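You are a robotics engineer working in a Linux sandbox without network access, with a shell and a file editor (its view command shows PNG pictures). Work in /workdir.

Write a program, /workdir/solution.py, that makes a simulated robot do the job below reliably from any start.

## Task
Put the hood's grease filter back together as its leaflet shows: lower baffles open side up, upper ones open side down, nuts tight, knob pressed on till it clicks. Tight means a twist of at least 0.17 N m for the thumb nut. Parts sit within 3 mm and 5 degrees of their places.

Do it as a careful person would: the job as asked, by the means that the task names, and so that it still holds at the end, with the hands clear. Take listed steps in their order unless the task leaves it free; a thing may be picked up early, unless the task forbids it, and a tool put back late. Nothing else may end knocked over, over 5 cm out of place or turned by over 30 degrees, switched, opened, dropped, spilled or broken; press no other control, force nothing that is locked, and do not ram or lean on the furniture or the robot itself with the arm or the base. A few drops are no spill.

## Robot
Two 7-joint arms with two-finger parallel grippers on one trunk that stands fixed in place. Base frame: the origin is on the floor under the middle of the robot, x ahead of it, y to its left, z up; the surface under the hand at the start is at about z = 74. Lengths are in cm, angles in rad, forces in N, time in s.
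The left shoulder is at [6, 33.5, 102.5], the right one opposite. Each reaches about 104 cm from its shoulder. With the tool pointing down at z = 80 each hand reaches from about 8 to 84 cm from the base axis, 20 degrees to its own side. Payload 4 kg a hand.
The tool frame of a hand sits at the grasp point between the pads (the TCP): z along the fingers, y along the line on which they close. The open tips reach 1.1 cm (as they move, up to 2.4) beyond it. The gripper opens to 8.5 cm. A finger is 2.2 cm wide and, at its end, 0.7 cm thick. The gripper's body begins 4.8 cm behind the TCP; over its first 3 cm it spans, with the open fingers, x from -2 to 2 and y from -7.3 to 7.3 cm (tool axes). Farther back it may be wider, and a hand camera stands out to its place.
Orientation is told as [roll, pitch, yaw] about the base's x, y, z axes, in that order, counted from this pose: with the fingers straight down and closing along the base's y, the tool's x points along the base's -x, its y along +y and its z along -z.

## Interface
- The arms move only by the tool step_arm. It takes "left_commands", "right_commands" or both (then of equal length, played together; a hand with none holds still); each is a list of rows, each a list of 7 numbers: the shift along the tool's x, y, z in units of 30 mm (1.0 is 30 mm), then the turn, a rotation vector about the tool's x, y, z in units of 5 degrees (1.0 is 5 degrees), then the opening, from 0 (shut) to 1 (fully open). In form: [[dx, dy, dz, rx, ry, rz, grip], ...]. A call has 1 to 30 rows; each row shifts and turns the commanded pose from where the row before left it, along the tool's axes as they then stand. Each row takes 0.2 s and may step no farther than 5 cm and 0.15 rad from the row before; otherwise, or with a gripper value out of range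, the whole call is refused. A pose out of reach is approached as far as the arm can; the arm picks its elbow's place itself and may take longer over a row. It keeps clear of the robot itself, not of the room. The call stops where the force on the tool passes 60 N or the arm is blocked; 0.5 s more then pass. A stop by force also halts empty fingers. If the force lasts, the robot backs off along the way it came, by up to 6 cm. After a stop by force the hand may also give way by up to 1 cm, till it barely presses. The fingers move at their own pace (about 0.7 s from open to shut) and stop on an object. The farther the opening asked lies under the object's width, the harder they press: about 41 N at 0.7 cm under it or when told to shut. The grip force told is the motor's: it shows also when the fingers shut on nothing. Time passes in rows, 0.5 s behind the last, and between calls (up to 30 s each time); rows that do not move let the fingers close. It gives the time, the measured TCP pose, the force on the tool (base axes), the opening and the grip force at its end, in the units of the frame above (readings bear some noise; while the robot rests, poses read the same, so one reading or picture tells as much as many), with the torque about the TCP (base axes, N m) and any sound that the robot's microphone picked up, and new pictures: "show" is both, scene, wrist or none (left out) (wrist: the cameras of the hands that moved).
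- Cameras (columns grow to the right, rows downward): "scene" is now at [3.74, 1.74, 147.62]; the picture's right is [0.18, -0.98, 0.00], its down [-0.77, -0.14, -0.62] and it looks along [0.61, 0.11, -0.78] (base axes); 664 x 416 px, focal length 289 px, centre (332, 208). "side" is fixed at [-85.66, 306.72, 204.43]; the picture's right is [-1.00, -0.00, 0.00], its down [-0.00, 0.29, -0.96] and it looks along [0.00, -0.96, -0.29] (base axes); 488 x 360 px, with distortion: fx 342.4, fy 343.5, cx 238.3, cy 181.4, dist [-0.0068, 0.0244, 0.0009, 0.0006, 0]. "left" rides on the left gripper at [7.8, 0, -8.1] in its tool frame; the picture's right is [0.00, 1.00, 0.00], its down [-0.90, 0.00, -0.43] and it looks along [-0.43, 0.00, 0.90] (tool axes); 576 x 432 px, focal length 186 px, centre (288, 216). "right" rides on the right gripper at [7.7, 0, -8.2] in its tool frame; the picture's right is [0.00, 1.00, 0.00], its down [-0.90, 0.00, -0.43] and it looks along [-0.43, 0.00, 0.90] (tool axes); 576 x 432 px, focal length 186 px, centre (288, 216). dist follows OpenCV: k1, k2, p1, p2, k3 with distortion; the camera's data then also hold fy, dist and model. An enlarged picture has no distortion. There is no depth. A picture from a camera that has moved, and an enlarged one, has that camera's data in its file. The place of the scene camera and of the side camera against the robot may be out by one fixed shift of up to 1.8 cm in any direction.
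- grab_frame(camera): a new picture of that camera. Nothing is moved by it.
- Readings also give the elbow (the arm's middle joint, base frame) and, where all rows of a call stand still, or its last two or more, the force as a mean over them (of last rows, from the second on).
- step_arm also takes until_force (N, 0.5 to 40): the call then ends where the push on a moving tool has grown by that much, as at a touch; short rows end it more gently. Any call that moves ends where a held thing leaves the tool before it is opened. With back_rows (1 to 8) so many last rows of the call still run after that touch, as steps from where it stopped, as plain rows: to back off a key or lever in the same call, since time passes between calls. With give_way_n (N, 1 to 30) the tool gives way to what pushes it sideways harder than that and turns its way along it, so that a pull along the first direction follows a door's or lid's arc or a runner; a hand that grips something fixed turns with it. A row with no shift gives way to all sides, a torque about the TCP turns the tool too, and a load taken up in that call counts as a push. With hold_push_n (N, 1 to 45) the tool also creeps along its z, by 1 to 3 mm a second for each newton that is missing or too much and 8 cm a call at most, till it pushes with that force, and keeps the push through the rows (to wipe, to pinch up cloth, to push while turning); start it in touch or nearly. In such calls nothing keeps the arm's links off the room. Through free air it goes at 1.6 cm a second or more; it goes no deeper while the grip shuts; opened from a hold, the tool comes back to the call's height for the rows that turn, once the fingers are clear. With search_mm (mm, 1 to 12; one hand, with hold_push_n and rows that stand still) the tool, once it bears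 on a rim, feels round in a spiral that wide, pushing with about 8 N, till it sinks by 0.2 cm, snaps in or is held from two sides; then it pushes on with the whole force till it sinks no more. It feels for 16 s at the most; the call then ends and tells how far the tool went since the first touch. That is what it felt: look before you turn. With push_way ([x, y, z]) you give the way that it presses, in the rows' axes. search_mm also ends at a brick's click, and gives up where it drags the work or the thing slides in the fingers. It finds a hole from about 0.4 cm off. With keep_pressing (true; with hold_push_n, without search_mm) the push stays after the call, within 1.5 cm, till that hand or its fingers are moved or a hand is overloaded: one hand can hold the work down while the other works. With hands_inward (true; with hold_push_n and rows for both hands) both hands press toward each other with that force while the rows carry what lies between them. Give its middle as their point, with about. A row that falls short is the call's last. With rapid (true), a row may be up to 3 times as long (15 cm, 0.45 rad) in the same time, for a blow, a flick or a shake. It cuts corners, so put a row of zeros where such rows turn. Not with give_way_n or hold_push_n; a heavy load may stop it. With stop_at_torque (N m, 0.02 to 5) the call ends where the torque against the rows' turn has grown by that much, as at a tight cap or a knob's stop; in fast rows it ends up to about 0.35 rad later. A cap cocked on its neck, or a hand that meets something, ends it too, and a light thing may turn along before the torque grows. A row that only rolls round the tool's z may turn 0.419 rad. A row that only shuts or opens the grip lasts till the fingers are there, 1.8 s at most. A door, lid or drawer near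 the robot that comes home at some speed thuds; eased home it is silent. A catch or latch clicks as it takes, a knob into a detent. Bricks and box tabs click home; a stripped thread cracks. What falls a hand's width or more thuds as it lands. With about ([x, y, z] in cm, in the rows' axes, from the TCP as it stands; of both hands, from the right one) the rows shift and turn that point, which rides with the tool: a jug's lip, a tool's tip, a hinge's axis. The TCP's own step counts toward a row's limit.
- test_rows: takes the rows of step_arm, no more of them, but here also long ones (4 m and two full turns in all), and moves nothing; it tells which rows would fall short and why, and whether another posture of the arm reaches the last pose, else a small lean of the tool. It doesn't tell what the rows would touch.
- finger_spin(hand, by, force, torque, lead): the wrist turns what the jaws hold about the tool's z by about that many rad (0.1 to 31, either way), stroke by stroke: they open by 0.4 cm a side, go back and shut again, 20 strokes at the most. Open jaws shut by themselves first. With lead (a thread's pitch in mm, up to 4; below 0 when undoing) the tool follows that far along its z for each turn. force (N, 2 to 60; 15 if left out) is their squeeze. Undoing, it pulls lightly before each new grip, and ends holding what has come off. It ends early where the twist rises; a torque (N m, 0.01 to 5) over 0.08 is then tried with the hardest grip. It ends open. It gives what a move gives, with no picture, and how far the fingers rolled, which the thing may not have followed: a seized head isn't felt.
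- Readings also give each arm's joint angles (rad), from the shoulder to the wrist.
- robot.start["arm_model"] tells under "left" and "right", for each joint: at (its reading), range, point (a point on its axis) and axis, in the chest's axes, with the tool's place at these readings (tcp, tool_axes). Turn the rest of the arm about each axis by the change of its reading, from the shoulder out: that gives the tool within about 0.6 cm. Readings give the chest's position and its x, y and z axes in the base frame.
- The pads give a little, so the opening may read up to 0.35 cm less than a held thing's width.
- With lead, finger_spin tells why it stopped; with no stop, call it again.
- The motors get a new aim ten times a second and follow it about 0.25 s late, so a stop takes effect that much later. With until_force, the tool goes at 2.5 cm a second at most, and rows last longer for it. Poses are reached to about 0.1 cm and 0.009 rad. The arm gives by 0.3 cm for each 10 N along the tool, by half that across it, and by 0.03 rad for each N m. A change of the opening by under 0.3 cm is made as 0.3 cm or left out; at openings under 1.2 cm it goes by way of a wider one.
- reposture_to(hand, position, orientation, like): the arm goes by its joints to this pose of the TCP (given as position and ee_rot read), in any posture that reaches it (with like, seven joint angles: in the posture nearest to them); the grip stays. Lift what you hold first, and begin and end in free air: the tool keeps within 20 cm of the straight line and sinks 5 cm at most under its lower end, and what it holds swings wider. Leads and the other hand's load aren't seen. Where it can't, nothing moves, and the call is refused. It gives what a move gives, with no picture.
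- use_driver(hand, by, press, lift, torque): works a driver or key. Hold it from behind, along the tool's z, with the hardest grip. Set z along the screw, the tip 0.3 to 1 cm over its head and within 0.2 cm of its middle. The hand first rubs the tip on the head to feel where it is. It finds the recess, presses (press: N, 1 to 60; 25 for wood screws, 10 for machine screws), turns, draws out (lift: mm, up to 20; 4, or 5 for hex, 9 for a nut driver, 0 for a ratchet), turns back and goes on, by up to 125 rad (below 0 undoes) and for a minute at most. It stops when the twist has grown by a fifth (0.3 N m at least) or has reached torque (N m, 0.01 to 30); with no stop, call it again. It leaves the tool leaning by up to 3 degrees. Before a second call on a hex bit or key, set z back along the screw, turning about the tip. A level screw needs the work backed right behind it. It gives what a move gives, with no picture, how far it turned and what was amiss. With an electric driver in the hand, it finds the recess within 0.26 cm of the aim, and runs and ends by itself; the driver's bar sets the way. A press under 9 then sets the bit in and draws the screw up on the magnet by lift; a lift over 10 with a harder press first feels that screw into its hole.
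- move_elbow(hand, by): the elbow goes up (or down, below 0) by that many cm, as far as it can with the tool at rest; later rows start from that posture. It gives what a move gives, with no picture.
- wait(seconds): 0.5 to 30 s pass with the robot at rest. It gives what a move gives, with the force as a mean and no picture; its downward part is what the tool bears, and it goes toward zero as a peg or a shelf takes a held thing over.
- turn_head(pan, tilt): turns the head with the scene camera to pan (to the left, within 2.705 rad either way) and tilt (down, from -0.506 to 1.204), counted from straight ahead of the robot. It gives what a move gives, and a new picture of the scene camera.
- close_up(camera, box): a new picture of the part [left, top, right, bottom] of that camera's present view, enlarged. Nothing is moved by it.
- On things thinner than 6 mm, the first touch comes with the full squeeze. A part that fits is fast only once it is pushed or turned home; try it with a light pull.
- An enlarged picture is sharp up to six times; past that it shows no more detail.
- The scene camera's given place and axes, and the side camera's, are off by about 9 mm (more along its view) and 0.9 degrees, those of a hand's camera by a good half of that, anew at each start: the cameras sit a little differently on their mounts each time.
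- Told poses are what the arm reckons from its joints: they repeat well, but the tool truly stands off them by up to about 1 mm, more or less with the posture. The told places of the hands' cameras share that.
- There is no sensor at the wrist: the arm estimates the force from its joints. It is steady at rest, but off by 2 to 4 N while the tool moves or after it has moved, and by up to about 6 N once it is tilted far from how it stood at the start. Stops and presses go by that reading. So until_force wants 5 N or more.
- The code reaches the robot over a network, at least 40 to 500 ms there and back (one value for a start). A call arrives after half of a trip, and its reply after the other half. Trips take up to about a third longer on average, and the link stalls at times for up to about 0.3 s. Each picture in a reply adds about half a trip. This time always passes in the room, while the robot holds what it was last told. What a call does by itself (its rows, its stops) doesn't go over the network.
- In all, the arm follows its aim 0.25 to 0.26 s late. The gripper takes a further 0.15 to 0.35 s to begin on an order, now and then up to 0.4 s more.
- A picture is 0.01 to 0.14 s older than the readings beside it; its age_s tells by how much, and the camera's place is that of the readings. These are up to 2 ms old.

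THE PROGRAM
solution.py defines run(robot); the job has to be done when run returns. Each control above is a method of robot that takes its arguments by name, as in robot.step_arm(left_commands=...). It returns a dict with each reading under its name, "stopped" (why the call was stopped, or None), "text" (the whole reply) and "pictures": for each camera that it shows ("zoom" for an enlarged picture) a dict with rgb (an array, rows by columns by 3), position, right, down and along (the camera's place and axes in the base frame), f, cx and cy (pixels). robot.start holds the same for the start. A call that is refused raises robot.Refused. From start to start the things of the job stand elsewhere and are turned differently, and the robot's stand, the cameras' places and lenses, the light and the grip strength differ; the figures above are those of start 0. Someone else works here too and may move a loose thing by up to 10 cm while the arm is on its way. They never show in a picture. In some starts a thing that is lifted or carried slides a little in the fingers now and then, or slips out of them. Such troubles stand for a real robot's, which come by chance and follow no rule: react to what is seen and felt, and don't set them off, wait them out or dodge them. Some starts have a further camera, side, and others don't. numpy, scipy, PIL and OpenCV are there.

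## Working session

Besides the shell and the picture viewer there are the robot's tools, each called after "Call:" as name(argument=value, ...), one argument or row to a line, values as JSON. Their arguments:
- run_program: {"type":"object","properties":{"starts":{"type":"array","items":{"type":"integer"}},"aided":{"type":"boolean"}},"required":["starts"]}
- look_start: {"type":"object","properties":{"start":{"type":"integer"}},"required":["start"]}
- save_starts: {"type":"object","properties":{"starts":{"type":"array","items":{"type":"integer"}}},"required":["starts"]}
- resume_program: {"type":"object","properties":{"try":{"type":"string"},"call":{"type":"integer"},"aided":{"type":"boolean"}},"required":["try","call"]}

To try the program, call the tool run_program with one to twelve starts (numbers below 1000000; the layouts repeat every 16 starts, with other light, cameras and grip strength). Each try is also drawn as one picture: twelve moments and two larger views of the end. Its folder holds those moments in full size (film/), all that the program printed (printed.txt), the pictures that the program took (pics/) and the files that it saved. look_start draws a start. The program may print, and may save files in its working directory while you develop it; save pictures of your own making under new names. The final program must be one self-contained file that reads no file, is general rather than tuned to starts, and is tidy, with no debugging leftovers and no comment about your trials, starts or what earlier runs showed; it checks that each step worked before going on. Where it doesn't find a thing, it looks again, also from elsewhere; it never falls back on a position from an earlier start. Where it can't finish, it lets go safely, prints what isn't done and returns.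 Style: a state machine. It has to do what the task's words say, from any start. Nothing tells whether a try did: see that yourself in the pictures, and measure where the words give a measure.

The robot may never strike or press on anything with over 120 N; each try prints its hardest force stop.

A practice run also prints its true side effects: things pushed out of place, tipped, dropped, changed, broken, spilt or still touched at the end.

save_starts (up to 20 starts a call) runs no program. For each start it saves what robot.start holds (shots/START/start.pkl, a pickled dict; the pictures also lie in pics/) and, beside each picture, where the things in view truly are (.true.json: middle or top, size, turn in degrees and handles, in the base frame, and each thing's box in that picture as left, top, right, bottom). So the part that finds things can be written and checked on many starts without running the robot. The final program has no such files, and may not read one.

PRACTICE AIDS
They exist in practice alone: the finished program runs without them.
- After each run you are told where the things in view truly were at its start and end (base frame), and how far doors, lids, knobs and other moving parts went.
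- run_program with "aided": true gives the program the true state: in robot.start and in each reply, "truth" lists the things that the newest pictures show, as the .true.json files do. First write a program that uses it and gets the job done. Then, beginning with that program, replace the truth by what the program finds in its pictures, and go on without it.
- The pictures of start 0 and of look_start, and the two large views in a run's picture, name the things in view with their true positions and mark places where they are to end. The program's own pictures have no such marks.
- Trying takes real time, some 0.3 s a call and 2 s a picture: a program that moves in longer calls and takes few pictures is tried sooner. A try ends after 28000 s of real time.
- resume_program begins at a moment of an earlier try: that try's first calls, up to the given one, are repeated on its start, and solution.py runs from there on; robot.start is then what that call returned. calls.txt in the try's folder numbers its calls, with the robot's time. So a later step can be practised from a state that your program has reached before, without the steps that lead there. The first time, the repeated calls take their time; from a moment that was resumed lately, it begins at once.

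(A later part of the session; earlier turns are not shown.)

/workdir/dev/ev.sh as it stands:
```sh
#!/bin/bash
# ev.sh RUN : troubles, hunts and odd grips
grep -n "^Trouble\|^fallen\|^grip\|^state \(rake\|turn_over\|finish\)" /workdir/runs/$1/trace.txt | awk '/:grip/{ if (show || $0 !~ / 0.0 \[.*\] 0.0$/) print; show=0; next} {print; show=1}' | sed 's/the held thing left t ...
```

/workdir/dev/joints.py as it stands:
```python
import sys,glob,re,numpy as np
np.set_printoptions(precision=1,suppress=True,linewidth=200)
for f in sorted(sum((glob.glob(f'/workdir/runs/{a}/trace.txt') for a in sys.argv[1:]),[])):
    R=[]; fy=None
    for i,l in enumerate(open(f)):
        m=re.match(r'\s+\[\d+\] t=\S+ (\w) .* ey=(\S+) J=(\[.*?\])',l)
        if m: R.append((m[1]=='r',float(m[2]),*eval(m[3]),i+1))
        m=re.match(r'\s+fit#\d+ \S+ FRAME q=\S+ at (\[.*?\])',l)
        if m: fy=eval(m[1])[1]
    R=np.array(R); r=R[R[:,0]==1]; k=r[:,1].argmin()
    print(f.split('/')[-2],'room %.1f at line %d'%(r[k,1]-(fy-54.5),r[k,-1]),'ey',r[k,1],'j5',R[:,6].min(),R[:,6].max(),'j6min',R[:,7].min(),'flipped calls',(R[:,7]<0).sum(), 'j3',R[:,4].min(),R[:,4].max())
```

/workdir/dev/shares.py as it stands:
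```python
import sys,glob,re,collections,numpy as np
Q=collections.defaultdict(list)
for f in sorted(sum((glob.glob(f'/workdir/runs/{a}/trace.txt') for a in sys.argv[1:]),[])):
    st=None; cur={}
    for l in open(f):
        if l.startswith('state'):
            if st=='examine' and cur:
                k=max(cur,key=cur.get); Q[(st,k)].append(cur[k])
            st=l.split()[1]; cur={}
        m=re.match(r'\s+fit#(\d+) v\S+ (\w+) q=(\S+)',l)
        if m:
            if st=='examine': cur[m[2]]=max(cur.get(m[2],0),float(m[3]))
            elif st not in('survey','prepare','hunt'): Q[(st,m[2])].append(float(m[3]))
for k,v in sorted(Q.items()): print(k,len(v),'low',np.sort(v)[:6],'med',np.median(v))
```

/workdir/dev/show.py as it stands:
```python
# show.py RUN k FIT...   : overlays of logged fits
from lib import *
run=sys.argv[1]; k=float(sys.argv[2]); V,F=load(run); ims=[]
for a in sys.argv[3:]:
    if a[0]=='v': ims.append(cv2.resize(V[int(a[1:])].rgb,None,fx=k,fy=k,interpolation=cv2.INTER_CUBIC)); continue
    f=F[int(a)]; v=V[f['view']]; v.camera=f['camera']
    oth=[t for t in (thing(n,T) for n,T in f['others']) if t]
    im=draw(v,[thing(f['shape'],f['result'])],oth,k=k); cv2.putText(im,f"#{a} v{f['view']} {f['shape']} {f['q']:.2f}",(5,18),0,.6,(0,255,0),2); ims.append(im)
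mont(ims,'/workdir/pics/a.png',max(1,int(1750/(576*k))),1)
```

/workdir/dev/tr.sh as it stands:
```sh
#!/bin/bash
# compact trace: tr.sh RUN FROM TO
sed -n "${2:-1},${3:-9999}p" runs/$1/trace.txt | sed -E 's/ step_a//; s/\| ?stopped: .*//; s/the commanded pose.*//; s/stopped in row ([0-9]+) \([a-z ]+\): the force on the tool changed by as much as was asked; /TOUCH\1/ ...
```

```bash
cd /workdir; cat src/a_geometry.py src/b_parts.py
```

```text
"""Puts the hood's grease filter back together as its leaflet shows.

The parts are found with the hand cameras, by fitting edge models to the pictures. The far studs
lie beyond the reach of an upright hand, so the loose frame is drawn nearer for the work and pushed
back afterwards. Lengths are in cm, angles in rad, forces in N; poses are 4 x 4 matrices.
"""
import itertools
from dataclasses import dataclass
from functools import cached_property, lru_cache

import cv2
import numpy as np
from numpy.linalg import inv, norm
from scipy.spatial import ConvexHull
from scipy.spatial.transform import Rotation

SIDES = (-1, 1)
UP = np.array([0.0, 0.0, 1.0])


class Trouble(Exception):
    """A step did not go as expected; the state machine looks again and goes on from there."""


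# ------------------------------------------------------------------ poses

def turn(vector):
    return Rotation.from_rotvec(vector).as_matrix()


def turn_vector(axes):
    return Rotation.from_matrix(axes[:3, :3]).as_rotvec()


def pose(position=(0, 0, 0), axes=np.eye(3)):
    matrix = np.eye(4)
    matrix[:3, :3], matrix[:3, 3] = axes, position
    return matrix


def level(position, yaw=0.0):
    return pose(position, turn(yaw * UP))


def nudge(step):
    """The pose made of a shift (first three numbers) and a rotation vector (last three), or many at once."""
    matrix = np.tile(np.eye(4), (*step.shape[:-1], 1, 1))
    matrix[..., :3, :3], matrix[..., :3, 3] = turn(step[..., 3:]), step[..., :3]
    return matrix


def placed(matrix, points):
    return np.asarray(points) @ matrix[:3, :3].T + matrix[:3, 3]


def unit(vectors):
    return vectors / (norm(vectors, axis=-1, keepdims=True) + 1e-12)


def raised(matrix, height):
    return pose(height * UP) @ matrix


def yaw_of(matrix):
    return np.arctan2(matrix[1, 0], matrix[0, 0])


def tilt_of(matrix):
    return np.arccos(np.clip(matrix[2, 2], -1, 1))


def wrapped(angle, period=2 * np.pi):
    return (angle + period / 2) % period - period / 2


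# ------------------------------------------------------------------ shapes

class Shape:
    """A union of boxes (x0, x1, y0, y1, z0, z1) and upright rods (x, y, radius, z0, z1).

    Holes (x, y, radius, z) only add their rims to the edges that a camera can see.
    """

    def __init__(self, boxes=(), rods=(), holes=()):
        self.boxes = np.sort(np.reshape(boxes, (-1, 3, 2)), axis=2)
        self.rods, self.holes = np.reshape(rods, (-1, 5)), holes
        rims = [self._ring(x, y, radius, z) for x, y, radius, *ends in rods for z in ends]
        edges = np.concatenate([*self._box_edges(), *rims])
        points, _, first, second = edges.transpose(1, 0, 2)
        filled = sum(self.contains(points + 0.01 * (a * first + b * second)).astype(int)
                     for a in SIDES for b in SIDES)
        edges = np.concatenate([edges[filled % 2 == 1], *(self._ring(*hole) for hole in holes)])
        self.points, self.tangents = edges[:, 0], edges[:, 1]
        self.radius = norm(self.points, axis=1).max()
        self.half_length, self.half_width, self.height = self.points.max(axis=0)
        self.round = not len(self.boxes)

    def _box_edges(self):
        axes = np.eye(3)
        for box, (i, j, k) in itertools.product(self.boxes, ((0, 1, 2), (1, 2, 0), (2, 0, 1))):
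            length = box[i, 1] - box[i, 0]
            count = int(np.clip(length / 0.25, 1, 28))
            for a, b in itertools.product(box[j], box[k]):
                along = box[i, 0] + length * (np.arange(count) + 0.5) / count
                points = np.outer(along, axes[i]) + a * axes[j] + b * axes[k]
                yield np.stack(np.broadcast_arrays(points, axes[i], axes[j], axes[k]), axis=1)

    @staticmethod
    def _ring(x, y, radius, z):
        angles = np.linspace(0, 2 * np.pi, int(6 + 36 * radius), endpoint=False)
        outward = np.stack([np.cos(angles), np.sin(angles), 0 * angles], axis=1)
        parts = [x, y, z] + radius * outward, np.cross(UP, outward), outward, UP
        return np.stack(np.broadcast_arrays(*parts), axis=1)

    def upside_down(self, dome=0.0):
        top = self.height + dome
        return Shape([(*x, *y, *(top - z)) for x, y, z in self.boxes],
                     [(*circle, top - high, top - low) for *circle, low, high in self.rods],
                     [(*circle, top - z) for *circle, z in self.holes])

    def edges(self, eye):
        """Points and tangents of the edges, with the rods' outlines as they show from the eye."""
        points, tangents = [self.points], [self.tangents]
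        for x, y, radius, low, high in self.rods:
            bearing = np.arctan2(eye[1] - y, eye[0] - x)
            half = np.arccos(radius / max(np.hypot(eye[0] - x, eye[1] - y), radius))
            heights = np.arange(low + 0.1, high - 0.05, 0.15)
            for angle in (bearing - half, bearing + half):
                foot = [x + radius * np.cos(angle), y + radius * np.sin(angle), 0]
                points.append(foot + np.outer(heights, UP))
                tangents.append(np.tile(UP, (len(heights), 1)))
        return np.concatenate(points), np.concatenate(tangents)

    def distance(self, points):
        """Signed distance of each point from the shape."""
        points = np.asarray(points)[:, None]
        beyond_boxes = np.maximum(self.boxes[..., 0] - points, points - self.boxes[..., 1])
        radial = norm(points[..., :2] - self.rods[:, :2], axis=2) - self.rods[:, 2]
        axial = np.maximum(self.rods[:, 3] - points[..., 2], points[..., 2] - self.rods[:, 4])
        beyond = np.concatenate([beyond_boxes, np.stack([radial, axial, np.minimum(axial, 0)], 2)], 1)
        outside = norm(np.maximum(beyond, 0), axis=2)
        return np.where(outside > 0, outside, beyond.max(axis=2)).min(axis=1)

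    def contains(self, points):
        return self.distance(points) <= 0

    def hides(self, points, eye, skin=0.02):
        """Which of the points the shape hides from the eye."""
        points = points[:, None]
        way = eye - points + 1e-9
        ends = (self.boxes[..., 0] + skin - points) / way, (self.boxes[..., 1] - skin - points) / way
        enter, leave = np.minimum(*ends).max(axis=2), np.maximum(*ends).min(axis=2)
        offset, flat = points[..., :2] - self.rods[:, :2], way[..., :2]
        speed = (flat ** 2).sum(axis=2)
        middle = -(offset * flat).sum(axis=2) / speed
        slack = middle ** 2 - ((offset ** 2).sum(axis=2) - (self.rods[:, 2] - skin) ** 2) / speed
        half = np.sqrt(np.maximum(slack, 0))
        ends = [(z - points[..., 2]) / way[..., 2] for z in (self.rods[:, 3] + skin, self.rods[:, 4] - skin)]
        enter = np.hstack([enter, np.maximum(middle - half, np.minimum(*ends))])
        leave = np.hstack([leave, np.minimum(middle + half, np.maximum(*ends))])
        return ((enter < leave) & (leave > 0) & (enter < 1)).any(axis=1)


@dataclass(eq=False)
class Thing:
    shape: Shape
    pose: np.ndarray

    @property
    def position(self):
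        return self.pose[:3, 3]

    @property
    def middle(self):
        return placed(self.pose, self.shape.height / 2 * UP)

    def points(self):
        return placed(self.pose, self.shape.points)

    def distance(self, points):
        return self.shape.distance(placed(inv(self.pose), points))

    def gap(self, other):
        return min(self.distance(other.points()).min(), other.distance(self.points()).min())

    def stray(self, place):
        """How far the thing's ends are from where they would be in that place, either way round."""
        ends = self.shape.points * ([0, 0, 1] if self.shape.round else 1)
        return min(norm(placed(self.pose, ends) - placed(place, ends * [way, way, 1]), axis=1).max() for way in SIDES)


# ------------------------------------------------------------------ the filter's parts

# Every part has its origin under its middle as it lies in the filter, and its length along x.
# The frame's x runs along the baffles, away from the robot.
TABLE_Z, BOARD_Z = 74.0, 75.2
RIM_Z, LEDGE_Z, POST_Z, STUD_Z = 2.23, 0.45, 2.03, 4.02
PIN_X, PITCH, WALL_X = 7.2, 4.2, 9.925
STUD_X, STUD_Y = 8.81, 11.6
LOWER_ROWS = PITCH * np.array([-2, 2, -1, 0, 1])
UPPER_ROWS = PITCH * np.array([1.5, 0.5, -0.5, -1.5])

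FRAME = Shape(
    boxes=[(-10.08, 10.08, 10.45 * s, 12.75 * s, 0, RIM_Z) for s in SIDES]
    + [(9.77 * s, 10.08 * s, -10.45, 10.45, 0, RIM_Z) for s in SIDES]
    + [(6.2 * s, 9.77 * s, -10.45, 10.45, 0, LEDGE_Z) for s in SIDES]
    + [(6.4 * s, 8.0 * s, y - 0.5, y + 0.5, LEDGE_Z, POST_Z) for s in SIDES for y in UPPER_ROWS],
    rods=[(PIN_X * s, y, 0.23, LEDGE_Z, 1.1) for s in SIDES for y in LOWER_ROWS]
    + [(PIN_X * s, y, 0.23, POST_Z, 2.65) for s in SIDES for y in UPPER_ROWS]
    + [(STUD_X * s, STUD_Y * t, 0.29, RIM_Z, STUD_Z - 0.13) for s in SIDES for t in SIDES])
KNOB_PIN = Shape(rods=[(0, 0, 0.35, 0, 0.7), (0, 0, 0.22, 0.7, 1.05)])
LOWER = Shape(boxes=[(-9.5, 9.5, 1.335 * s, 1.5 * s, 0, 1.17) for s in SIDES] + [(-9.5, 9.5, -1.335, 1.335, 0, 0.15)],
              holes=[(PIN_X * s, 0, 0.31, z) for s in SIDES for z in (0, 0.15)])
BAR = Shape(boxes=[(-12.8, 12.8, -0.89, 0.89, 0, 0.87)], holes=[(STUD_Y * s, 0, 0.37, 0.87) for s in SIDES])
NUT = Shape(rods=[(0, 0, 0.705, 0, 0.5), (0, 0, 1.233, 0.5, 1.4)], holes=[(0, 0, 0.32, z) for z in (0, 1.4)])
KNOB = Shape(rods=[(0, 0, 0.79, 0, 1.65), (0, 0, 1.15, 1.55, 2.45)], holes=[(0, 0, 0.42, 0), (0, 0, 0.8, 1.2)])
UPPER, UPTURNED_NUT, UPTURNED_KNOB = LOWER.upside_down(), NUT.upside_down(), KNOB.upside_down(dome=0.22)
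# The ways in which each part can lie flat: on its hollow side, or with that side up.
KINDS = (UPPER, LOWER), (BAR,), (NUT, UPTURNED_NUT), (KNOB, UPTURNED_KNOB)
NAMES = {LOWER: "lower baffle", UPPER: "upper baffle", BAR: "clamp bar", NUT: "thumb nut", KNOB: "knob",
         UPTURNED_NUT: "upturned thumb nut", UPTURNED_KNOB: "upturned knob"}


@dataclass(eq=False)
class Seat:
    """A part's place in the frame. The part meets its pins when it is the entry's height over it."""
    shape: Shape
    place: np.ndarray
    entry: float
    filled: bool = False
    forced: bool = False
    done: bool = False
    efforts: int = 0


def leaflet_seats(knob_side):
    return [*(Seat(LOWER, level((0, y, LEDGE_Z)), 1.6) for y in LOWER_ROWS),
            *(Seat(UPPER, level((0, y, POST_Z - 1.0)), 0.9) for y in UPPER_ROWS),
            *(Seat(BAR, level((STUD_X * s, 0, RIM_Z), np.pi / 2), 1.8) for s in (1, -1)),
            *(Seat(NUT, level((STUD_X * s, STUD_Y * t, RIM_Z + 0.9)), 0.9) for s in (1, -1) for t in SIDES),
            Seat(KNOB, level((0, STUD_Y * knob_side, RIM_Z)), 1.1)]


def frame_with(seats):
    """The frame and the parts in these seats as one shape."""
    boxes = [placed(seat.place, box.T).T for seat in seats for box in seat.shape.boxes]
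    rods = [(*seat.place[:2, 3], radius, *np.add(ends, seat.place[2, 3]))
            for seat in seats for _, _, radius, *ends in seat.shape.rods]
    return Shape([*FRAME.boxes, *boxes], [*FRAME.rods, *rods])


def kinds_of(shape):
    return next(kinds for kinds in KINDS if shape in kinds)


def tip_length(opening):
    """How far the fingertips reach beyond the TCP at this opening."""
    return np.sqrt(5.75 ** 2 - (opening / 2 - 0.55) ** 2) - 3.3


@lru_cache(maxsize=None)
def gripper_shape(opening, with_camera=False):
    inner, tip = opening / 2, tip_length(opening)
    boxes = [(-2, 2, -7.3, 7.3, -8, -4.8), (-4, 4, -4.5, 4.5, -20, -7.8)]
    for s in SIDES:
        boxes += [(-1.1, 1.1, s * inner, s * (inner + 0.7), tip - 3.8, tip),
                  (-0.75, 0.75, s * (inner + 0.7), s * (inner + 0.95), tip - 1.4, tip - 1),
                  (-0.75, 0.75, s * (inner + 0.7), s * (inner + 1.35), tip - 2, tip - 1.4),
                  (-1.1, 1.1, s * (inner + 0.7), s * (inner + 1.9), tip - 4, tip - 2),
                  (-2, 2, s * inner / 2, s * (inner + 3), -4.8, tip - 3.6),
                  (-1.5, 1.5, s * inner, s * (inner + 4.5), -4.8, tip - 5.2)]
    return Shape(boxes + [(4, 11, -4.5, 4.5, -13, -6)] * with_camera)
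```

```bash
cd /workdir; dev/ev.sh 025_start25 | cut -c1-170; echo; python3 dev/joints.py '025*'; grep -l leant runs/025*/trace.txt; python3 dev/stats.py '025*' | cut -c1-220 | tail -30
```

```text
183:grip thumb nut left 2.46 2.47 1.26 [40.5 -5.6 74. ] 0.0
211:T: the frame is not where it was
264:grip lower baffle left 2.9 0.15 0.0 [48.4 36.1 74. ] 0.0
272:T: (left hand): SLIP
324:grip lower baffle left 4.0 0.15 0.0 [48.4 36.7 74. ] 0.0
396:fallen#0 v57 LOWER from [75.2 29.7 75.8] -> None g=-286 mid [75.2 29.7 75.8] tilt 0 | truth ([75.0, 35.2, 75.8], 0)
397:T: the lower baffle is not to be made out
454:grip lower baffle left 1.5 0.15 0.0 [62.2 -2. 75.7] 0.0
739:T: (right hand): SLIP
778:grip upper baffle right 0.2 3.0 0.0 [62.1 4.1 76.3] 0.0
787:T: (right hand): SLIP
827:grip upper baffle right 0.2 3.0 0.0 [62.1 4.1 76.3] 0.0
830:T: the upper baffle has moved
870:grip upper baffle right 0.2 3.0 0.0 [62.1 4.1 76.3] 0.0
913:T: INJECTED: SLIP
942:fallen#1 v168 UPPER from [62.1 -0. 75.8] -> UPPER g=309 mid [63.8 -3.8 78.2] tilt 44 | truth ([63.7, -3.9, 78.1], 136)
945:state rake
953:T: the upper baffle could not be gripped where it lay
981:fallen#2 v175 UPPER from [65.3 -3.9 75.8] -> UPPER g=352 mid [65.2 -4.4 78.1] tilt 26 | truth ([65.1, -4.4, 78.1], 154)
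984:grip upper baffle right 0.2 3.0 0.46 [ 65.3 -12.1 75.2] 0.0
1022:T: INJECTED: SLIP
1060:state rake
1064:T: the upper baffle could not be gripped where it lay
1103:grip upper baffle right 0 3.0 0.0 [62. -0.1 76.2] 0.0
1188:T: INJECTED: SLIP
1227:fallen#3 v222 BAR from [46.7 24.9 75.6] -> BAR g=64 mid [46.6 25. 75.3] tilt 4 | truth ([46.6, 25.0, 75.3], 176)
1230:grip clamp bar left 0 1.78 0.07 [53.4 6.5 77.4] 0.0
1239:T: INJECTED: SLIP
1278:fallen#4 v232 BAR from [47.9 23.6 75.6] -> BAR g=82 mid [47.8 23.7 75.3] tilt 4 | truth ([47.6, 23.7, 75.3], 176)
1281:grip clamp bar left 0 1.78 0.06 [53.4 6.4 77.4] 0.0
1372:fallen#5 v252 NUT from [47. 19.5 75.1] -> NUT g=60 mid [47.1 19.4 75. ] tilt 40 | truth ([47.1, 19.4, 75.0], 39)
1375:grip thumb nut left 0.26 2.47 0.69 [44.2 19. 74. ] 0.0
1463:T: INJECTED: SLIP
1505:fallen#6 v277 NUT from [53.5 -5.2 79.6] -> NUT g=84 mid [53.4 -5.3 79.7] tilt 2 | truth ([53.4, -5.2, 79.6], 0)
1546:grip thumb nut left 0.0 2.47 0.0 [53.5 17.9 78.3] 0.0
1555:T: INJECTED: SLIP
1606:fallen#7 v297 NUT from [53.5 18. 79.1] -> NUT g=104 mid [53.5 18. 79.6] tilt 1 | truth ([53.4, 18.0, 79.6], 0)
1641:grip knob right 0.0 2.3 0.0 [62.5 -5.1 77.4] 0.0
1706:state finish

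025_start17 room 14.7 at line 527 ey -38.71 j5 -0.8 1.1 j6min 0.1 flipped calls 0 j3 -0.9 0.9
025_start19 room 7.6 at line 872 ey -45.5 j5 -1.1 1.2 j6min 0.2 flipped calls 0 j3 -1.0 0.9
025_start20 room 9.0 at line 552 ey -38.89 j5 -1.7 0.6 j6min 0.2 flipped calls 0 j3 -0.8 0.8
025_start24 room 18.3 at line 575 ey -37.03 j5 -0.8 1.1 j6min 0.2 flipped calls 0 j3 -0.7 1.0
025_start25 room 10.0 at line 1081 ey -38.11 j5 -1.1 1.4 j6min 0.1 flipped calls 0 j3 -0.9 1.0
025_start28 room 16.3 at line 759 ey -36.6 j5 -0.8 0.9 j6min 0.2 flipped calls 0 j3 -0.9 1.0
025_start31 room 14.8 at line 593 ey -38.6 j5 -2.0 1.2 j6min 0.1 flipped calls 0 j3 -0.9 0.9
025_start42 room 10.4 at line 1000 ey -44.29 j5 -1.7 1.3 j6min 0.2 flipped calls 0 j3 -1.0 1.0
  over [ 0.04  0.13  0.03  0.09  0.03 -0.04]
025_start20 minq {False: 0.88, True: 0.67}
  height [-0.15 -0.02  0.    0.04  0.12  0.1   0.01  0.    0.12  0.03  0.57  0.74  0.56]
  stray [0.15 0.2  0.25 0.15 0.14 0.15 0.12 0.1  0.16 0.02]
  over [0.09 0.15 0.06]
025_start24 minq {False: 0.78, True: 0.58}
  height [-0.09 -0.07  0.09  0.1   0.12  0.22 -0.02 -0.03 -0.02  1.64  1.67 -0.09 -0.1   0.61  0.58  0.64  0.61  0.01]
  stray [0.21 0.36 0.18 0.12 0.23 0.2  0.15 0.27 0.23 0.27 0.15]
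  over [-0.01  0.06 -0.04 -0.02  0.03 -0.06]
025_start25 minq {False: 0.8, True: 0.71}
  height [-0.14 -0.09  0.03  0.02 -0.05 -0.02 -0.02  0.04  0.1   0.08  0.04  0.63  0.6   0.63  0.07]
  stray [0.11 0.21 0.06 0.07 0.13 0.13 0.1  0.13 0.14 0.11 0.07]
  over [ 0.07  0.11  0.67  0.11  0.67  0.12  0.1  -0.01]
025_start28 minq {False: 0.77, True: 0.66}
  height [-0.   -0.04  0.04 -0.07  0.04  0.08  0.08 -0.01 -0.06  1.58  1.49  1.47  1.47  0.06  0.05  0.59  0.61  0.57  0.1 ]
  stray [0.26 0.18 0.22 0.12 0.16 0.12 0.13 0.04 0.06 0.18 0.23]
  over [ 0.03  0.09  0.    0.6   0.08  0.09 -0.04]
  slide 229 NUT 0.91 [ 0.01  0.03 -0.3   0.   -0.    0.  ]
025_start31 minq {False: 0.33, True: 0.69}
  height [-0.08 -0.09  0.02 -0.01  0.02  0.08  0.02  0.1   0.01  0.98  0.07  0.68  0.65  0.78  0.18]
  stray [0.13 0.21 0.19 0.15 0.08 0.12 0.14 0.2  0.19 0.17]
  over [0.12 0.11 0.08 0.06 0.69 0.16 0.17 0.01]
  slide 272 UPPER 0.33 [-0.28 -0.03 -0.07  0.   -0.01 -0.  ]
  slide 273 UPPER 0.45 [-0.66 -0.18 -0.8   0.    0.13 -0.01]
  slide 798 UPPER 0.91 [-0.07 -0.11 -0.33  0.    0.01 -0.  ]
  slide 1091 BAR 0.80 [ 0.28 -0.02  0.12  0.   -0.01  0.  ]
025_start42 minq {False: 0.79, True: 0.62}
  height [-0.07  0.05 -0.02  0.1  -0.    0.02  0.    0.01 -0.08  0.01  0.63  0.64  0.6   0.74 -0.  ]
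  stray [0.19 0.11 0.11 0.12 0.24 0.2  0.2  0.19 0.28 0.2 ]
  over [ 0.02  0.15 -0.    0.08  0.02 -0.07]
```

```bash
cd /workdir; python3 dev/shares.py '025*' | cut -c1-200 | tail -30; for s in 19 24 42 28 31; do echo == $s; dev/ev.sh 025_start$s | grep "T:" | cut -c1-100; done
```

```text
('examine', 'BAR') 49 low [0.46 0.53 0.55 0.57 0.61 0.64] med 0.82
('examine', 'KNOB') 10 low [0.86 0.87 0.89 0.89 0.9  0.91] med 0.905
('examine', 'LOWER') 50 low [0.09 0.58 0.84 0.85 0.85 0.85] med 0.9
('examine', 'NUT') 63 low [0.   0.06 0.13 0.13 0.23 0.34] med 0.92
('examine', 'UPPER') 46 low [0.59 0.59 0.61 0.65 0.67 0.68] med 0.85
('examine', 'UPTURNED_NUT') 3 low [0.79 0.84 0.85] med 0.84
('insert', 'BAR') 40 low [0.77 0.8  0.8  0.82 0.82 0.83] med 0.925
('insert', 'FRAME') 197 low [0.6  0.61 0.62 0.63 0.63 0.64] med 0.76
('insert', 'KNOB') 17 low [0.74 0.78 0.79 0.79 0.8  0.8 ] med 0.83
('insert', 'LOWER') 76 low [0.77 0.78 0.8  0.81 0.82 0.82] med 0.93
('insert', 'UPPER') 64 low [0.75 0.78 0.79 0.8  0.81 0.81] med 0.89
('pick_up', 'BAR') 50 low [0.07 0.65 0.68 0.81 0.81 0.81] med 0.99
('pick_up', 'KNOB') 10 low [0.86 0.86 0.86 0.87 0.87 0.87] med 0.87
('pick_up', 'LOWER') 50 low [0.8  0.84 0.86 0.86 0.86 0.87] med 0.95
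('pick_up', 'NUT') 53 low [0.87 0.88 0.92 0.92 0.94 0.94] med 0.99
('pick_up', 'UPPER') 42 low [0.   0.69 0.7  0.71 0.72 0.72] med 0.89
('pick_up', 'UPTURNED_NUT') 3 low [0.85 0.87 0.87] med 0.87
('press_knob', 'FRAME') 14 low [0.69 0.69 0.7  0.71 0.71 0.72] med 0.745
('press_knob', 'KNOB') 14 low [0.8  0.86 0.86 0.86 0.87 0.89] med 0.895
('return_frame', 'FRAME') 14 low [0.73 0.74 0.75 0.75 0.76 0.77] med 0.775
('set_down', 'BAR') 22 low [0.83 0.83 0.86 0.88 0.89 0.9 ] med 0.94
('set_down', 'KNOB') 2 low [0.78 0.8 ] med 0.79
('set_down', 'LOWER') 5 low [0.83 0.84 0.86 0.96 0.98] med 0.86
('set_down', 'NUT') 17 low [0.85 0.9  0.9  0.91 0.92 0.93] med 0.97
('set_down', 'UPPER') 3 low [0.33 0.45 0.91] med 0.45
('set_down', 'UPTURNED_NUT') 1 low [0.9] med 0.9
('set_on_stud', 'FRAME') 30 low [0.6  0.61 0.63 0.64 0.64 0.67] med 0.735
('set_on_stud', 'NUT') 30 low [0.91 0.92 0.93 0.94 0.96 0.96] med 0.98
('turn_over', 'UPPER') 1 low [0.78] med 0.78
('turn_over', 'UPTURNED_NUT') 2 low [0.8  0.88] med 0.8400000000000001
== 19
277:T: INJECTED: SLIP
476:T: (right hand): SLIP
632:T: INJECTED: SLIP
737:T: the fingers hold 0.0 cm, not 0.9 cm
819:T: (right hand): SLIP
1109:T: INJECTED: SLIP
== 24
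589:T: INJECTED: SLIP
== 42
168:T: (left hand): SLIP
376:T: INJECTED: SLIP
481:T: INJECTED: SLIP
579:T: INJECTED: SLIP
641:T: INJECTED: SLIP
935:T: (right hand): SLIP
1158:T: (left hand): SLIP
== 28
98:T: the clamp bar has moved
619:T: the clamp bar does not go into its seat
668:T: INJECTED: SLIP
957:T: (left hand): SLIP
1001:T: INJECTED: SLIP
== 31
210:T: INJECTED: SLIP
275:T: (left hand): SLIP
405:T: (left hand): SLIP
551:T: INJECTED: SLIP
845:T: INJECTED: SLIP
917:T: INJECTED: SLIP
1001:T: INJECTED: SLIP
1333:T: INJECTED: SLIP
```

```bash
cd /workdir; W=170 dev/tr.sh 025_start28 575 622; echo; grep -n "^height" runs/019*/trace.txt runs/021*/trace.txt | awk '$2>0.85' 
```

```text
  [421] t=706.7 l n=8  p=[59.17,23.32,88.83] r=[0.006,0.15,-1.59] F=[0.4,0.6,-2.6] w=4.95 
    fit#158 v118 BAR q=0.65 at [53.355,30.309,75.067,0,-0.001,1.55] d=[0.023,-0.004,-0.133,0,-0.001,0]
state judge
state pick_up
grip clamp bar left 0 1.78 0.0 [69.3  1.7 77.5] 0.0
  [423] t=710.1 l n=7  p=[53.21,28.89,82.26] r=[0.003,0.197,-1.589] F=[0.3,0.2,-0.2] w=3.09 
    fit#159 v120 BAR q=0.81 at [53.402,30.276,75.117,0,0,1.551] d=[-0.032,-0.047,0.05,0,0.001,0.001]
  [425] t=712.0 l n=3  p=[53.35,29.41,79.65] r=[0.003,0.197,-1.589] F=[-1.4,0.1,-2.4] w=3.09 
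  [426] t=713.5 l n=4 {'uf': 9} p=[53.28,29.8,77.77] r=[0.003,0.199,-1.589] F=[0.2,-0.4,-0.4] w=3.09 
  [427] t=715.0 l n=1  p=[53.32,29.79,77.82] r=[0.003,0.197,-1.589] F=[0.3,-0.5,-0.4] w=1.8 g=43.3 
  [428] t=716.8 l n=5  p=[53.29,29.75,83.31] r=[0.005,0.197,-1.589] F=[-1.8,0.4,-1.0] w=1.8 g=43.1 
  [429] t=719.0 l n=7  p=[57.02,23.3,83.29] r=[-0.07,0.08,-2.316] F=[-1.3,0.4,-0.5] w=1.8 g=42.9 
  [430] t=721.1 l n=7  p=[60.81,16.92,83.26] r=[-0.01,0.005,-3.042] F=[1.6,0.7,-2.2] w=1.8 g=42.2 
  [431] t=723.4 l n=8  p=[65.04,9.56,83.39] r=[0.073,0.072,2.407] F=[-1.0,-2.0,-1.4] w=1.8 g=43.2 
  [432] t=726.2 l n=10  p=[69.29,2.2,83.33] r=[-0.002,0.206,1.569] F=[0.8,1.5,-0.8] w=1.8 g=43.2 
state insert
    fit#160 v121 BAR q=0.95 at [69.322,1.637,80.525,-0.006,-0.009,-1.569] d=[0.07,0.027,-0.018,0,-0.003,0.004]
    fit#161 v122 FRAME q=0.75 at [60.448,1.645,75.245,-0.001,0.001,0.007] d=[-0.016,-0.094,0.045,-0.001,0.001,0.013]
  [435] t=728.7 l n=2  p=[69.24,2.24,82.48] r=[-0.002,0.197,1.578] F=[0.1,-0.2,-0.5] w=1.8 g=43.0 
    fit#162 v123 BAR q=0.93 at [69.275,1.684,79.639,0.001,-0.001,-1.56] d=[0.018,-0.002,-0.031,0,0,-0.001]
    fit#163 v124 FRAME q=0.72 at [60.465,1.669,75.22,-0.002,0,0.006] d=[0.018,0.024,0.02,-0.002,0,-0.001]
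  [438] t=731.2 l n=2  p=[69.26,2.34,82.3] r=[0,0.197,1.578] F=[1.9,-0.5,-1.1] w=1.8 g=42.1 
  [439] t=733.1 l n=9 {'uf': 7} p=[69.29,2.29,81.87] r=[0,0.197,1.578] F=[2.3,-0.1,0] w=1.8 g=43.1 TOUCH5
height 1.58
  [440] t=734.4 l n=2  p=[69.25,2.29,82.39] r=[-0.002,0.206,1.569] F=[0.5,-1.9,-0.2] w=1.8 g=43.1 
  [441] t=735.5 l n=2  p=[69.27,2.29,82.49] r=[-0.002,0.197,1.578] F=[-0.2,-1.1,-0.5] w=1.8 g=42.9 
    fit#164 v125 BAR q=0.92 at [69.277,1.711,79.61,0.002,-0.001,-1.56] d=[0.023,-0.028,-0.039,0,0.001,0]
    fit#165 v126 FRAME q=0.73 at [60.462,1.665,75.253,-0.002,0,0.006] d=[-0.003,-0.003,0.053,-0.002,0,0]
  [444] t=737.9 l n=2  p=[69.25,2.32,82.33] r=[-0.002,0.197,1.578] F=[-0.2,-0.1,-1.1] w=1.8 g=42.7 
  [445] t=739.8 l n=9 {'uf': 7} p=[69.3,2.29,81.85] r=[-0.002,0.199,1.578] F=[0.5,-1.4,1.1] w=1.8 g=42.9 TOUCH6
height 1.49
  [446] t=741.0 l n=2  p=[69.23,2.33,82.47] r=[-0.002,0.197,1.578] F=[1.4,-0.6,-0.8] w=1.8 g=42.8 
    fit#166 v127 BAR q=0.77 at [69.261,1.718,79.563,0.003,0,-1.559] d=[0.034,0.024,-0.027,0,0.001,0.001]
    fit#167 v128 FRAME q=0.72 at [60.443,1.661,75.24,-0.002,0.001,0.007] d=[-0.019,-0.004,0.04,-0.002,0.001,0]
  [449] t=743.6 l n=2  p=[69.23,2.4,82.27] r=[-0.002,0.197,1.578] F=[1.3,-0.9,-1.8] w=1.8 g=42.8 
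  [450] t=745.5 l n=9 {'uf': 7} p=[69.25,2.35,81.84] r=[-0.002,0.199,1.578] F=[1.3,-1.2,-1.0] w=1.8 g=42.2 TOUCH6
height 1.47
  [451] t=746.6 l n=2  p=[69.14,2.35,82.52] r=[0.007,0.199,1.571] F=[1.6,-1.0,-1.9] w=1.8 g=43.0 
  [452] t=747.8 l n=2  p=[69.26,2.38,82.5] r=[-0.002,0.199,1.569] F=[1.1,-0.8,-1.5] w=1.8 g=42.5 
    fit#168 v129 BAR q=0.83 at [69.295,1.736,79.592,0,-0.002,-1.568] d=[0.026,0.009,-0.002,0,-0.001,0]
    fit#169 v130 FRAME q=0.69 at [60.424,1.648,75.222,-0.001,-0.001,0.005] d=[-0.019,-0.013,0.022,-0.001,-0.001,-0.002]
  [455] t=750.4 l n=2  p=[69.26,2.36,82.34] r=[-0.002,0.199,1.569] F=[1.8,-0.7,-1.0] w=1.8 g=43.2 
  [456] t=752.3 l n=9 {'uf': 7} p=[69.33,2.34,81.83] r=[-0.002,0.201,1.569] F=[-0.3,-1.2,-1.5] w=1.8 g=43.2 TOUCH6
height 1.47
Trouble: the clamp bar does not go into its seat
state recover
  [457] t=753.4 l n=2  p=[69.19,2.38,81.84] r=[-0.002,0.201,1.567] F=[-0.2,0,0.7] w=1.8 g=42.9 
  [458] t=754.5 l n=2  p=[69.28,2.37,83.92] r=[-0.002,0.199,1.569] F=[0.5,-0.5,-2.1] w=1.8 g=43.1 

runs/019_start13/trace.txt:689:height 0.9
runs/019_start2/trace.txt:522:height 1.05
runs/019_start2/trace.txt:530:height 0.89
runs/019_start7/trace.txt:670:height 0.96
runs/021_start11/trace.txt:553:height 0.93
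runs/021_start2/trace.txt:1426:height 1.25
runs/021_start2/trace.txt:1433:height 1.26
runs/021_start2/trace.txt:1441:height 1.26
runs/021_start2/trace.txt:1449:height 1.28
runs/021_start6/trace.txt:1031:height 0.89
runs/021_start6/trace.txt:1074:height 0.89
```

```bash
cd /workdir; W=170 dev/tr.sh 025_start25 196 212; echo; n=$(grep -n "^height 1.64" runs/025_start24/trace.txt | cut -d: -f1); W=170 dev/tr.sh 025_start24 $((n-12)) $((n+24)) | grep -v "^  \["
```

```text
  [152] t=258.9 l move_e n=0 {'by': 15} p=[46.07,-5.13,83.18] r=[-0.237,0.099,0.365] F=[-2.7,-0.1,-0.1] w=2.42 g=24.5 left hand out of reach,approached as far as the arm 
  [153] t=260.4 l n=4  p=[43.98,-4.95,83.29] r=[-0.209,0.414,0.51] F=[-3.1,0.4,0] w=2.42 g=24.9 
  [154] t=262.4 l n=7  p=[41.34,-4.76,83.18] r=[-0.002,0.785,0.78] F=[-2.0,0.4,-0.1] w=2.42 g=24.5 
state set_down
    fit#48 v30 NUT q=0.85 at [40.398,-5.664,80.336,0.011,0.002,-2.36] d=[0.176,-0.026,-0.126,0,0.007,0]
  [156] t=268.9 l n=27 {'uf': 7} p=[41.4,-4.7,77.04] r=[0.003,0.793,0.785] F=[-3.3,0.5,1.9] w=2.42 g=24.8 TOUCH27
  [157] t=270.1 l n=1  p=[41.4,-4.7,77.04] r=[0.003,0.793,0.785] F=[-3.4,0.2,1.2] w=2.92 
  [158] t=271.4 l n=3  p=[42.92,-3.15,79.1] r=[0.001,0.791,0.784] F=[-2.5,0,2.3] w=2.92 
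state choose
state draw_frame
  [159] t=272.4 l n=2  p=[42.9,-3.15,83.72] r=[0.004,0.79,0.785] F=[-2.6,1.5,1.4] w=2.92 
  [160] t=274.8 l n=7  p=[53.33,2.15,84.44] r=[0.121,0.482,1.175] F=[-2.5,-0.1,0.3] w=1.72 
  [161] t=276.2 l n=4  p=[60.29,5.64,84.79] r=[0.078,0.304,1.401] F=[-0.8,0.4,-0.1] w=1.72 
  [162] t=278.0 l n=6  p=[65.5,8.29,85.05] r=[0,0.204,1.571] F=[-2.2,-0.1,0.3] w=1.72 
    fit#49 v31 FRAME q=0.26 at [76.524,6.947,75.182,0,0,-0.053] d=[0.979,0.586,-0.018,0,0,-0.049]
Trouble: the frame is not where it was
state recover

state insert
    fit#148 v111 BAR q=0.95 at [69.804,-0.797,80.385,0.002,0,-1.553] d=[0.024,-0.019,-0.056,0,0.004,-0.004]
    fit#149 v112 FRAME q=0.68 at [60.986,-1.039,75.285,0,0.001,0.017] d=[-0.038,-0.065,0.085,0,0.001,0]
    fit#150 v113 BAR q=0.93 at [69.853,-0.853,79.658,0.002,0.001,-1.554] d=[0.047,0.018,-0.017,0,0,-0.001]
    fit#151 v114 FRAME q=0.69 at [61.048,-1.032,75.288,-0.001,0.001,0.017] d=[0.062,0.006,0.088,-0.001,0.001,0]
height 1.64
    fit#152 v115 BAR q=0.93 at [69.884,-0.821,79.676,-0.005,-0.005,-1.554] d=[-0.002,0.004,0.004,0,-0.001,0]
    fit#153 v116 FRAME q=0.68 at [61.058,-1.038,75.311,0,0.002,0.018] d=[0.01,-0.006,0.111,0,0.002,0.001]
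height 1.67
    fit#154 v117 BAR q=0.93 at [69.896,-0.88,79.601,0,0.011,-1.553] d=[-0.002,-0.009,0.003,0,-0.001,0]
    fit#155 v118 FRAME q=0.61 at [60.88,-1.035,75.226,0.001,-0.001,0.011] d=[-0.178,0.006,0.026,0.001,-0.001,-0.008]
height -0.09
state check_seat
    fit#156 v119 FRAME q=0.71 at [61.024,-1.029,75.33,0,0,0.019] d=[0.144,0.004,0.13,0,0,0.008]
    fit#157 v120 BAR q=0.88 at [69.739,-0.855,77.47,0.005,-0.005,1.58] d=[0.01,0.093,-0.092,0,-0.006,-0.009]
stray 0.27 0.875
state choose
state examine
```

```bash
cd /workdir; W=170 dev/tr.sh 025_start25 1 262 | grep -E "FRAME|state|loose|Trouble|grip" | cut -c1-200 | tail -45; cd dev;  python3 show.py 025_start28 1.5 162 163 168 169
```

```text
    fit#3 v2 FRAME q=0.81 at [76.018,6.723,75.339,-0.008,-0.019,-0.001] d=[0.159,0.771,0.139,-0.008,-0.019,-0.003]
    fit#4 v3 FRAME q=0.84 at [75.264,6.128,75.313,0,0.006,-0.003] d=[-0.597,0.177,0.113,0,0.006,-0.005]
    fit#5 v4 FRAME q=0.83 at [75.893,6.149,75.218,-0.013,0,0.002] d=[0.032,0.197,0.018,-0.013,0,-0.001]
    fit#6 v5 FRAME q=0.78 at [75.967,6.41,75.41,0.003,-0.006,-0.005] d=[0.411,-0.123,0.2,0.004,-0.004,-0.008]
    fit#7 v6 FRAME q=0.83 at [75.765,5.871,75.292,-0.006,-0.006,-0.006] d=[0.208,-0.662,0.082,-0.006,-0.004,-0.009]
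    fit#8 v7 FRAME q=0.80 at [75.608,6.851,75.41,0.007,0.003,-0.005] d=[0.053,0.319,0.201,0.008,0.005,-0.007]
    fit#9 v8 FRAME q=0.76 at [76.049,6.404,75.297,0.005,0,-0.006] d=[0.493,-0.129,0.086,0.006,0.002,-0.008]
state survey
loose [('lower b',[75.1,40.9,75.2]),('lower b',[75.1,24.1,75.2]),('upper b',[75.0,-22.6,75.2]),('lower b',[75.1,35.2,75.2]),('upper b',[75.1,-11.0,75.2]),('lower b',[75.1
state choose
state examine
state judge
state pick_up
grip clamp bar right 0 1.78 0.0 [ 46.3 -16.   74. ] 0.0
state set_down
state choose
state examine
state judge
state pick_up
grip clamp bar left 0 1.78 0.0 [55.3 35.  75.2] 0.0
state set_down
state choose
state examine
state judge
state pick_up
grip knob left 0.0 2.3 0.0 [43.8  6.5 74. ] 0.0
state set_down
state choose
state examine
state judge
state pick_up
grip thumb nut left 2.46 2.47 1.26 [40.5 -5.6 74. ] 0.0
state set_down
state choose
state draw_frame
    fit#49 v31 FRAME q=0.26 at [76.524,6.947,75.182,0,0,-0.053] d=[0.979,0.586,-0.018,0,0,-0.049]
Trouble: the frame is not where it was
state recover
state survey
    fit#50 v32 FRAME q=0.45 at [76.175,6.859,75.206,0,0,-0.101] d=[0.631,0.497,0,0,0,-0.097]
    fit#51 v32 FRAME q=0.88 at [77.036,9.972,75.206,0,-0.001,-0.24] d=[-1.52,3.613,0,0,0,-0.237]
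loose [('upper b',[75.0,-22.6,75.3]),('lower b',[75.1,35.2,75.2]),('lower b',[75.1,40.9,75.2]),('upper b',[75.0,-28.5,75.2]),('upper b',[75.1,-11.0,75.2]),('upper b',[75.
state choose
state examine
state judge
```

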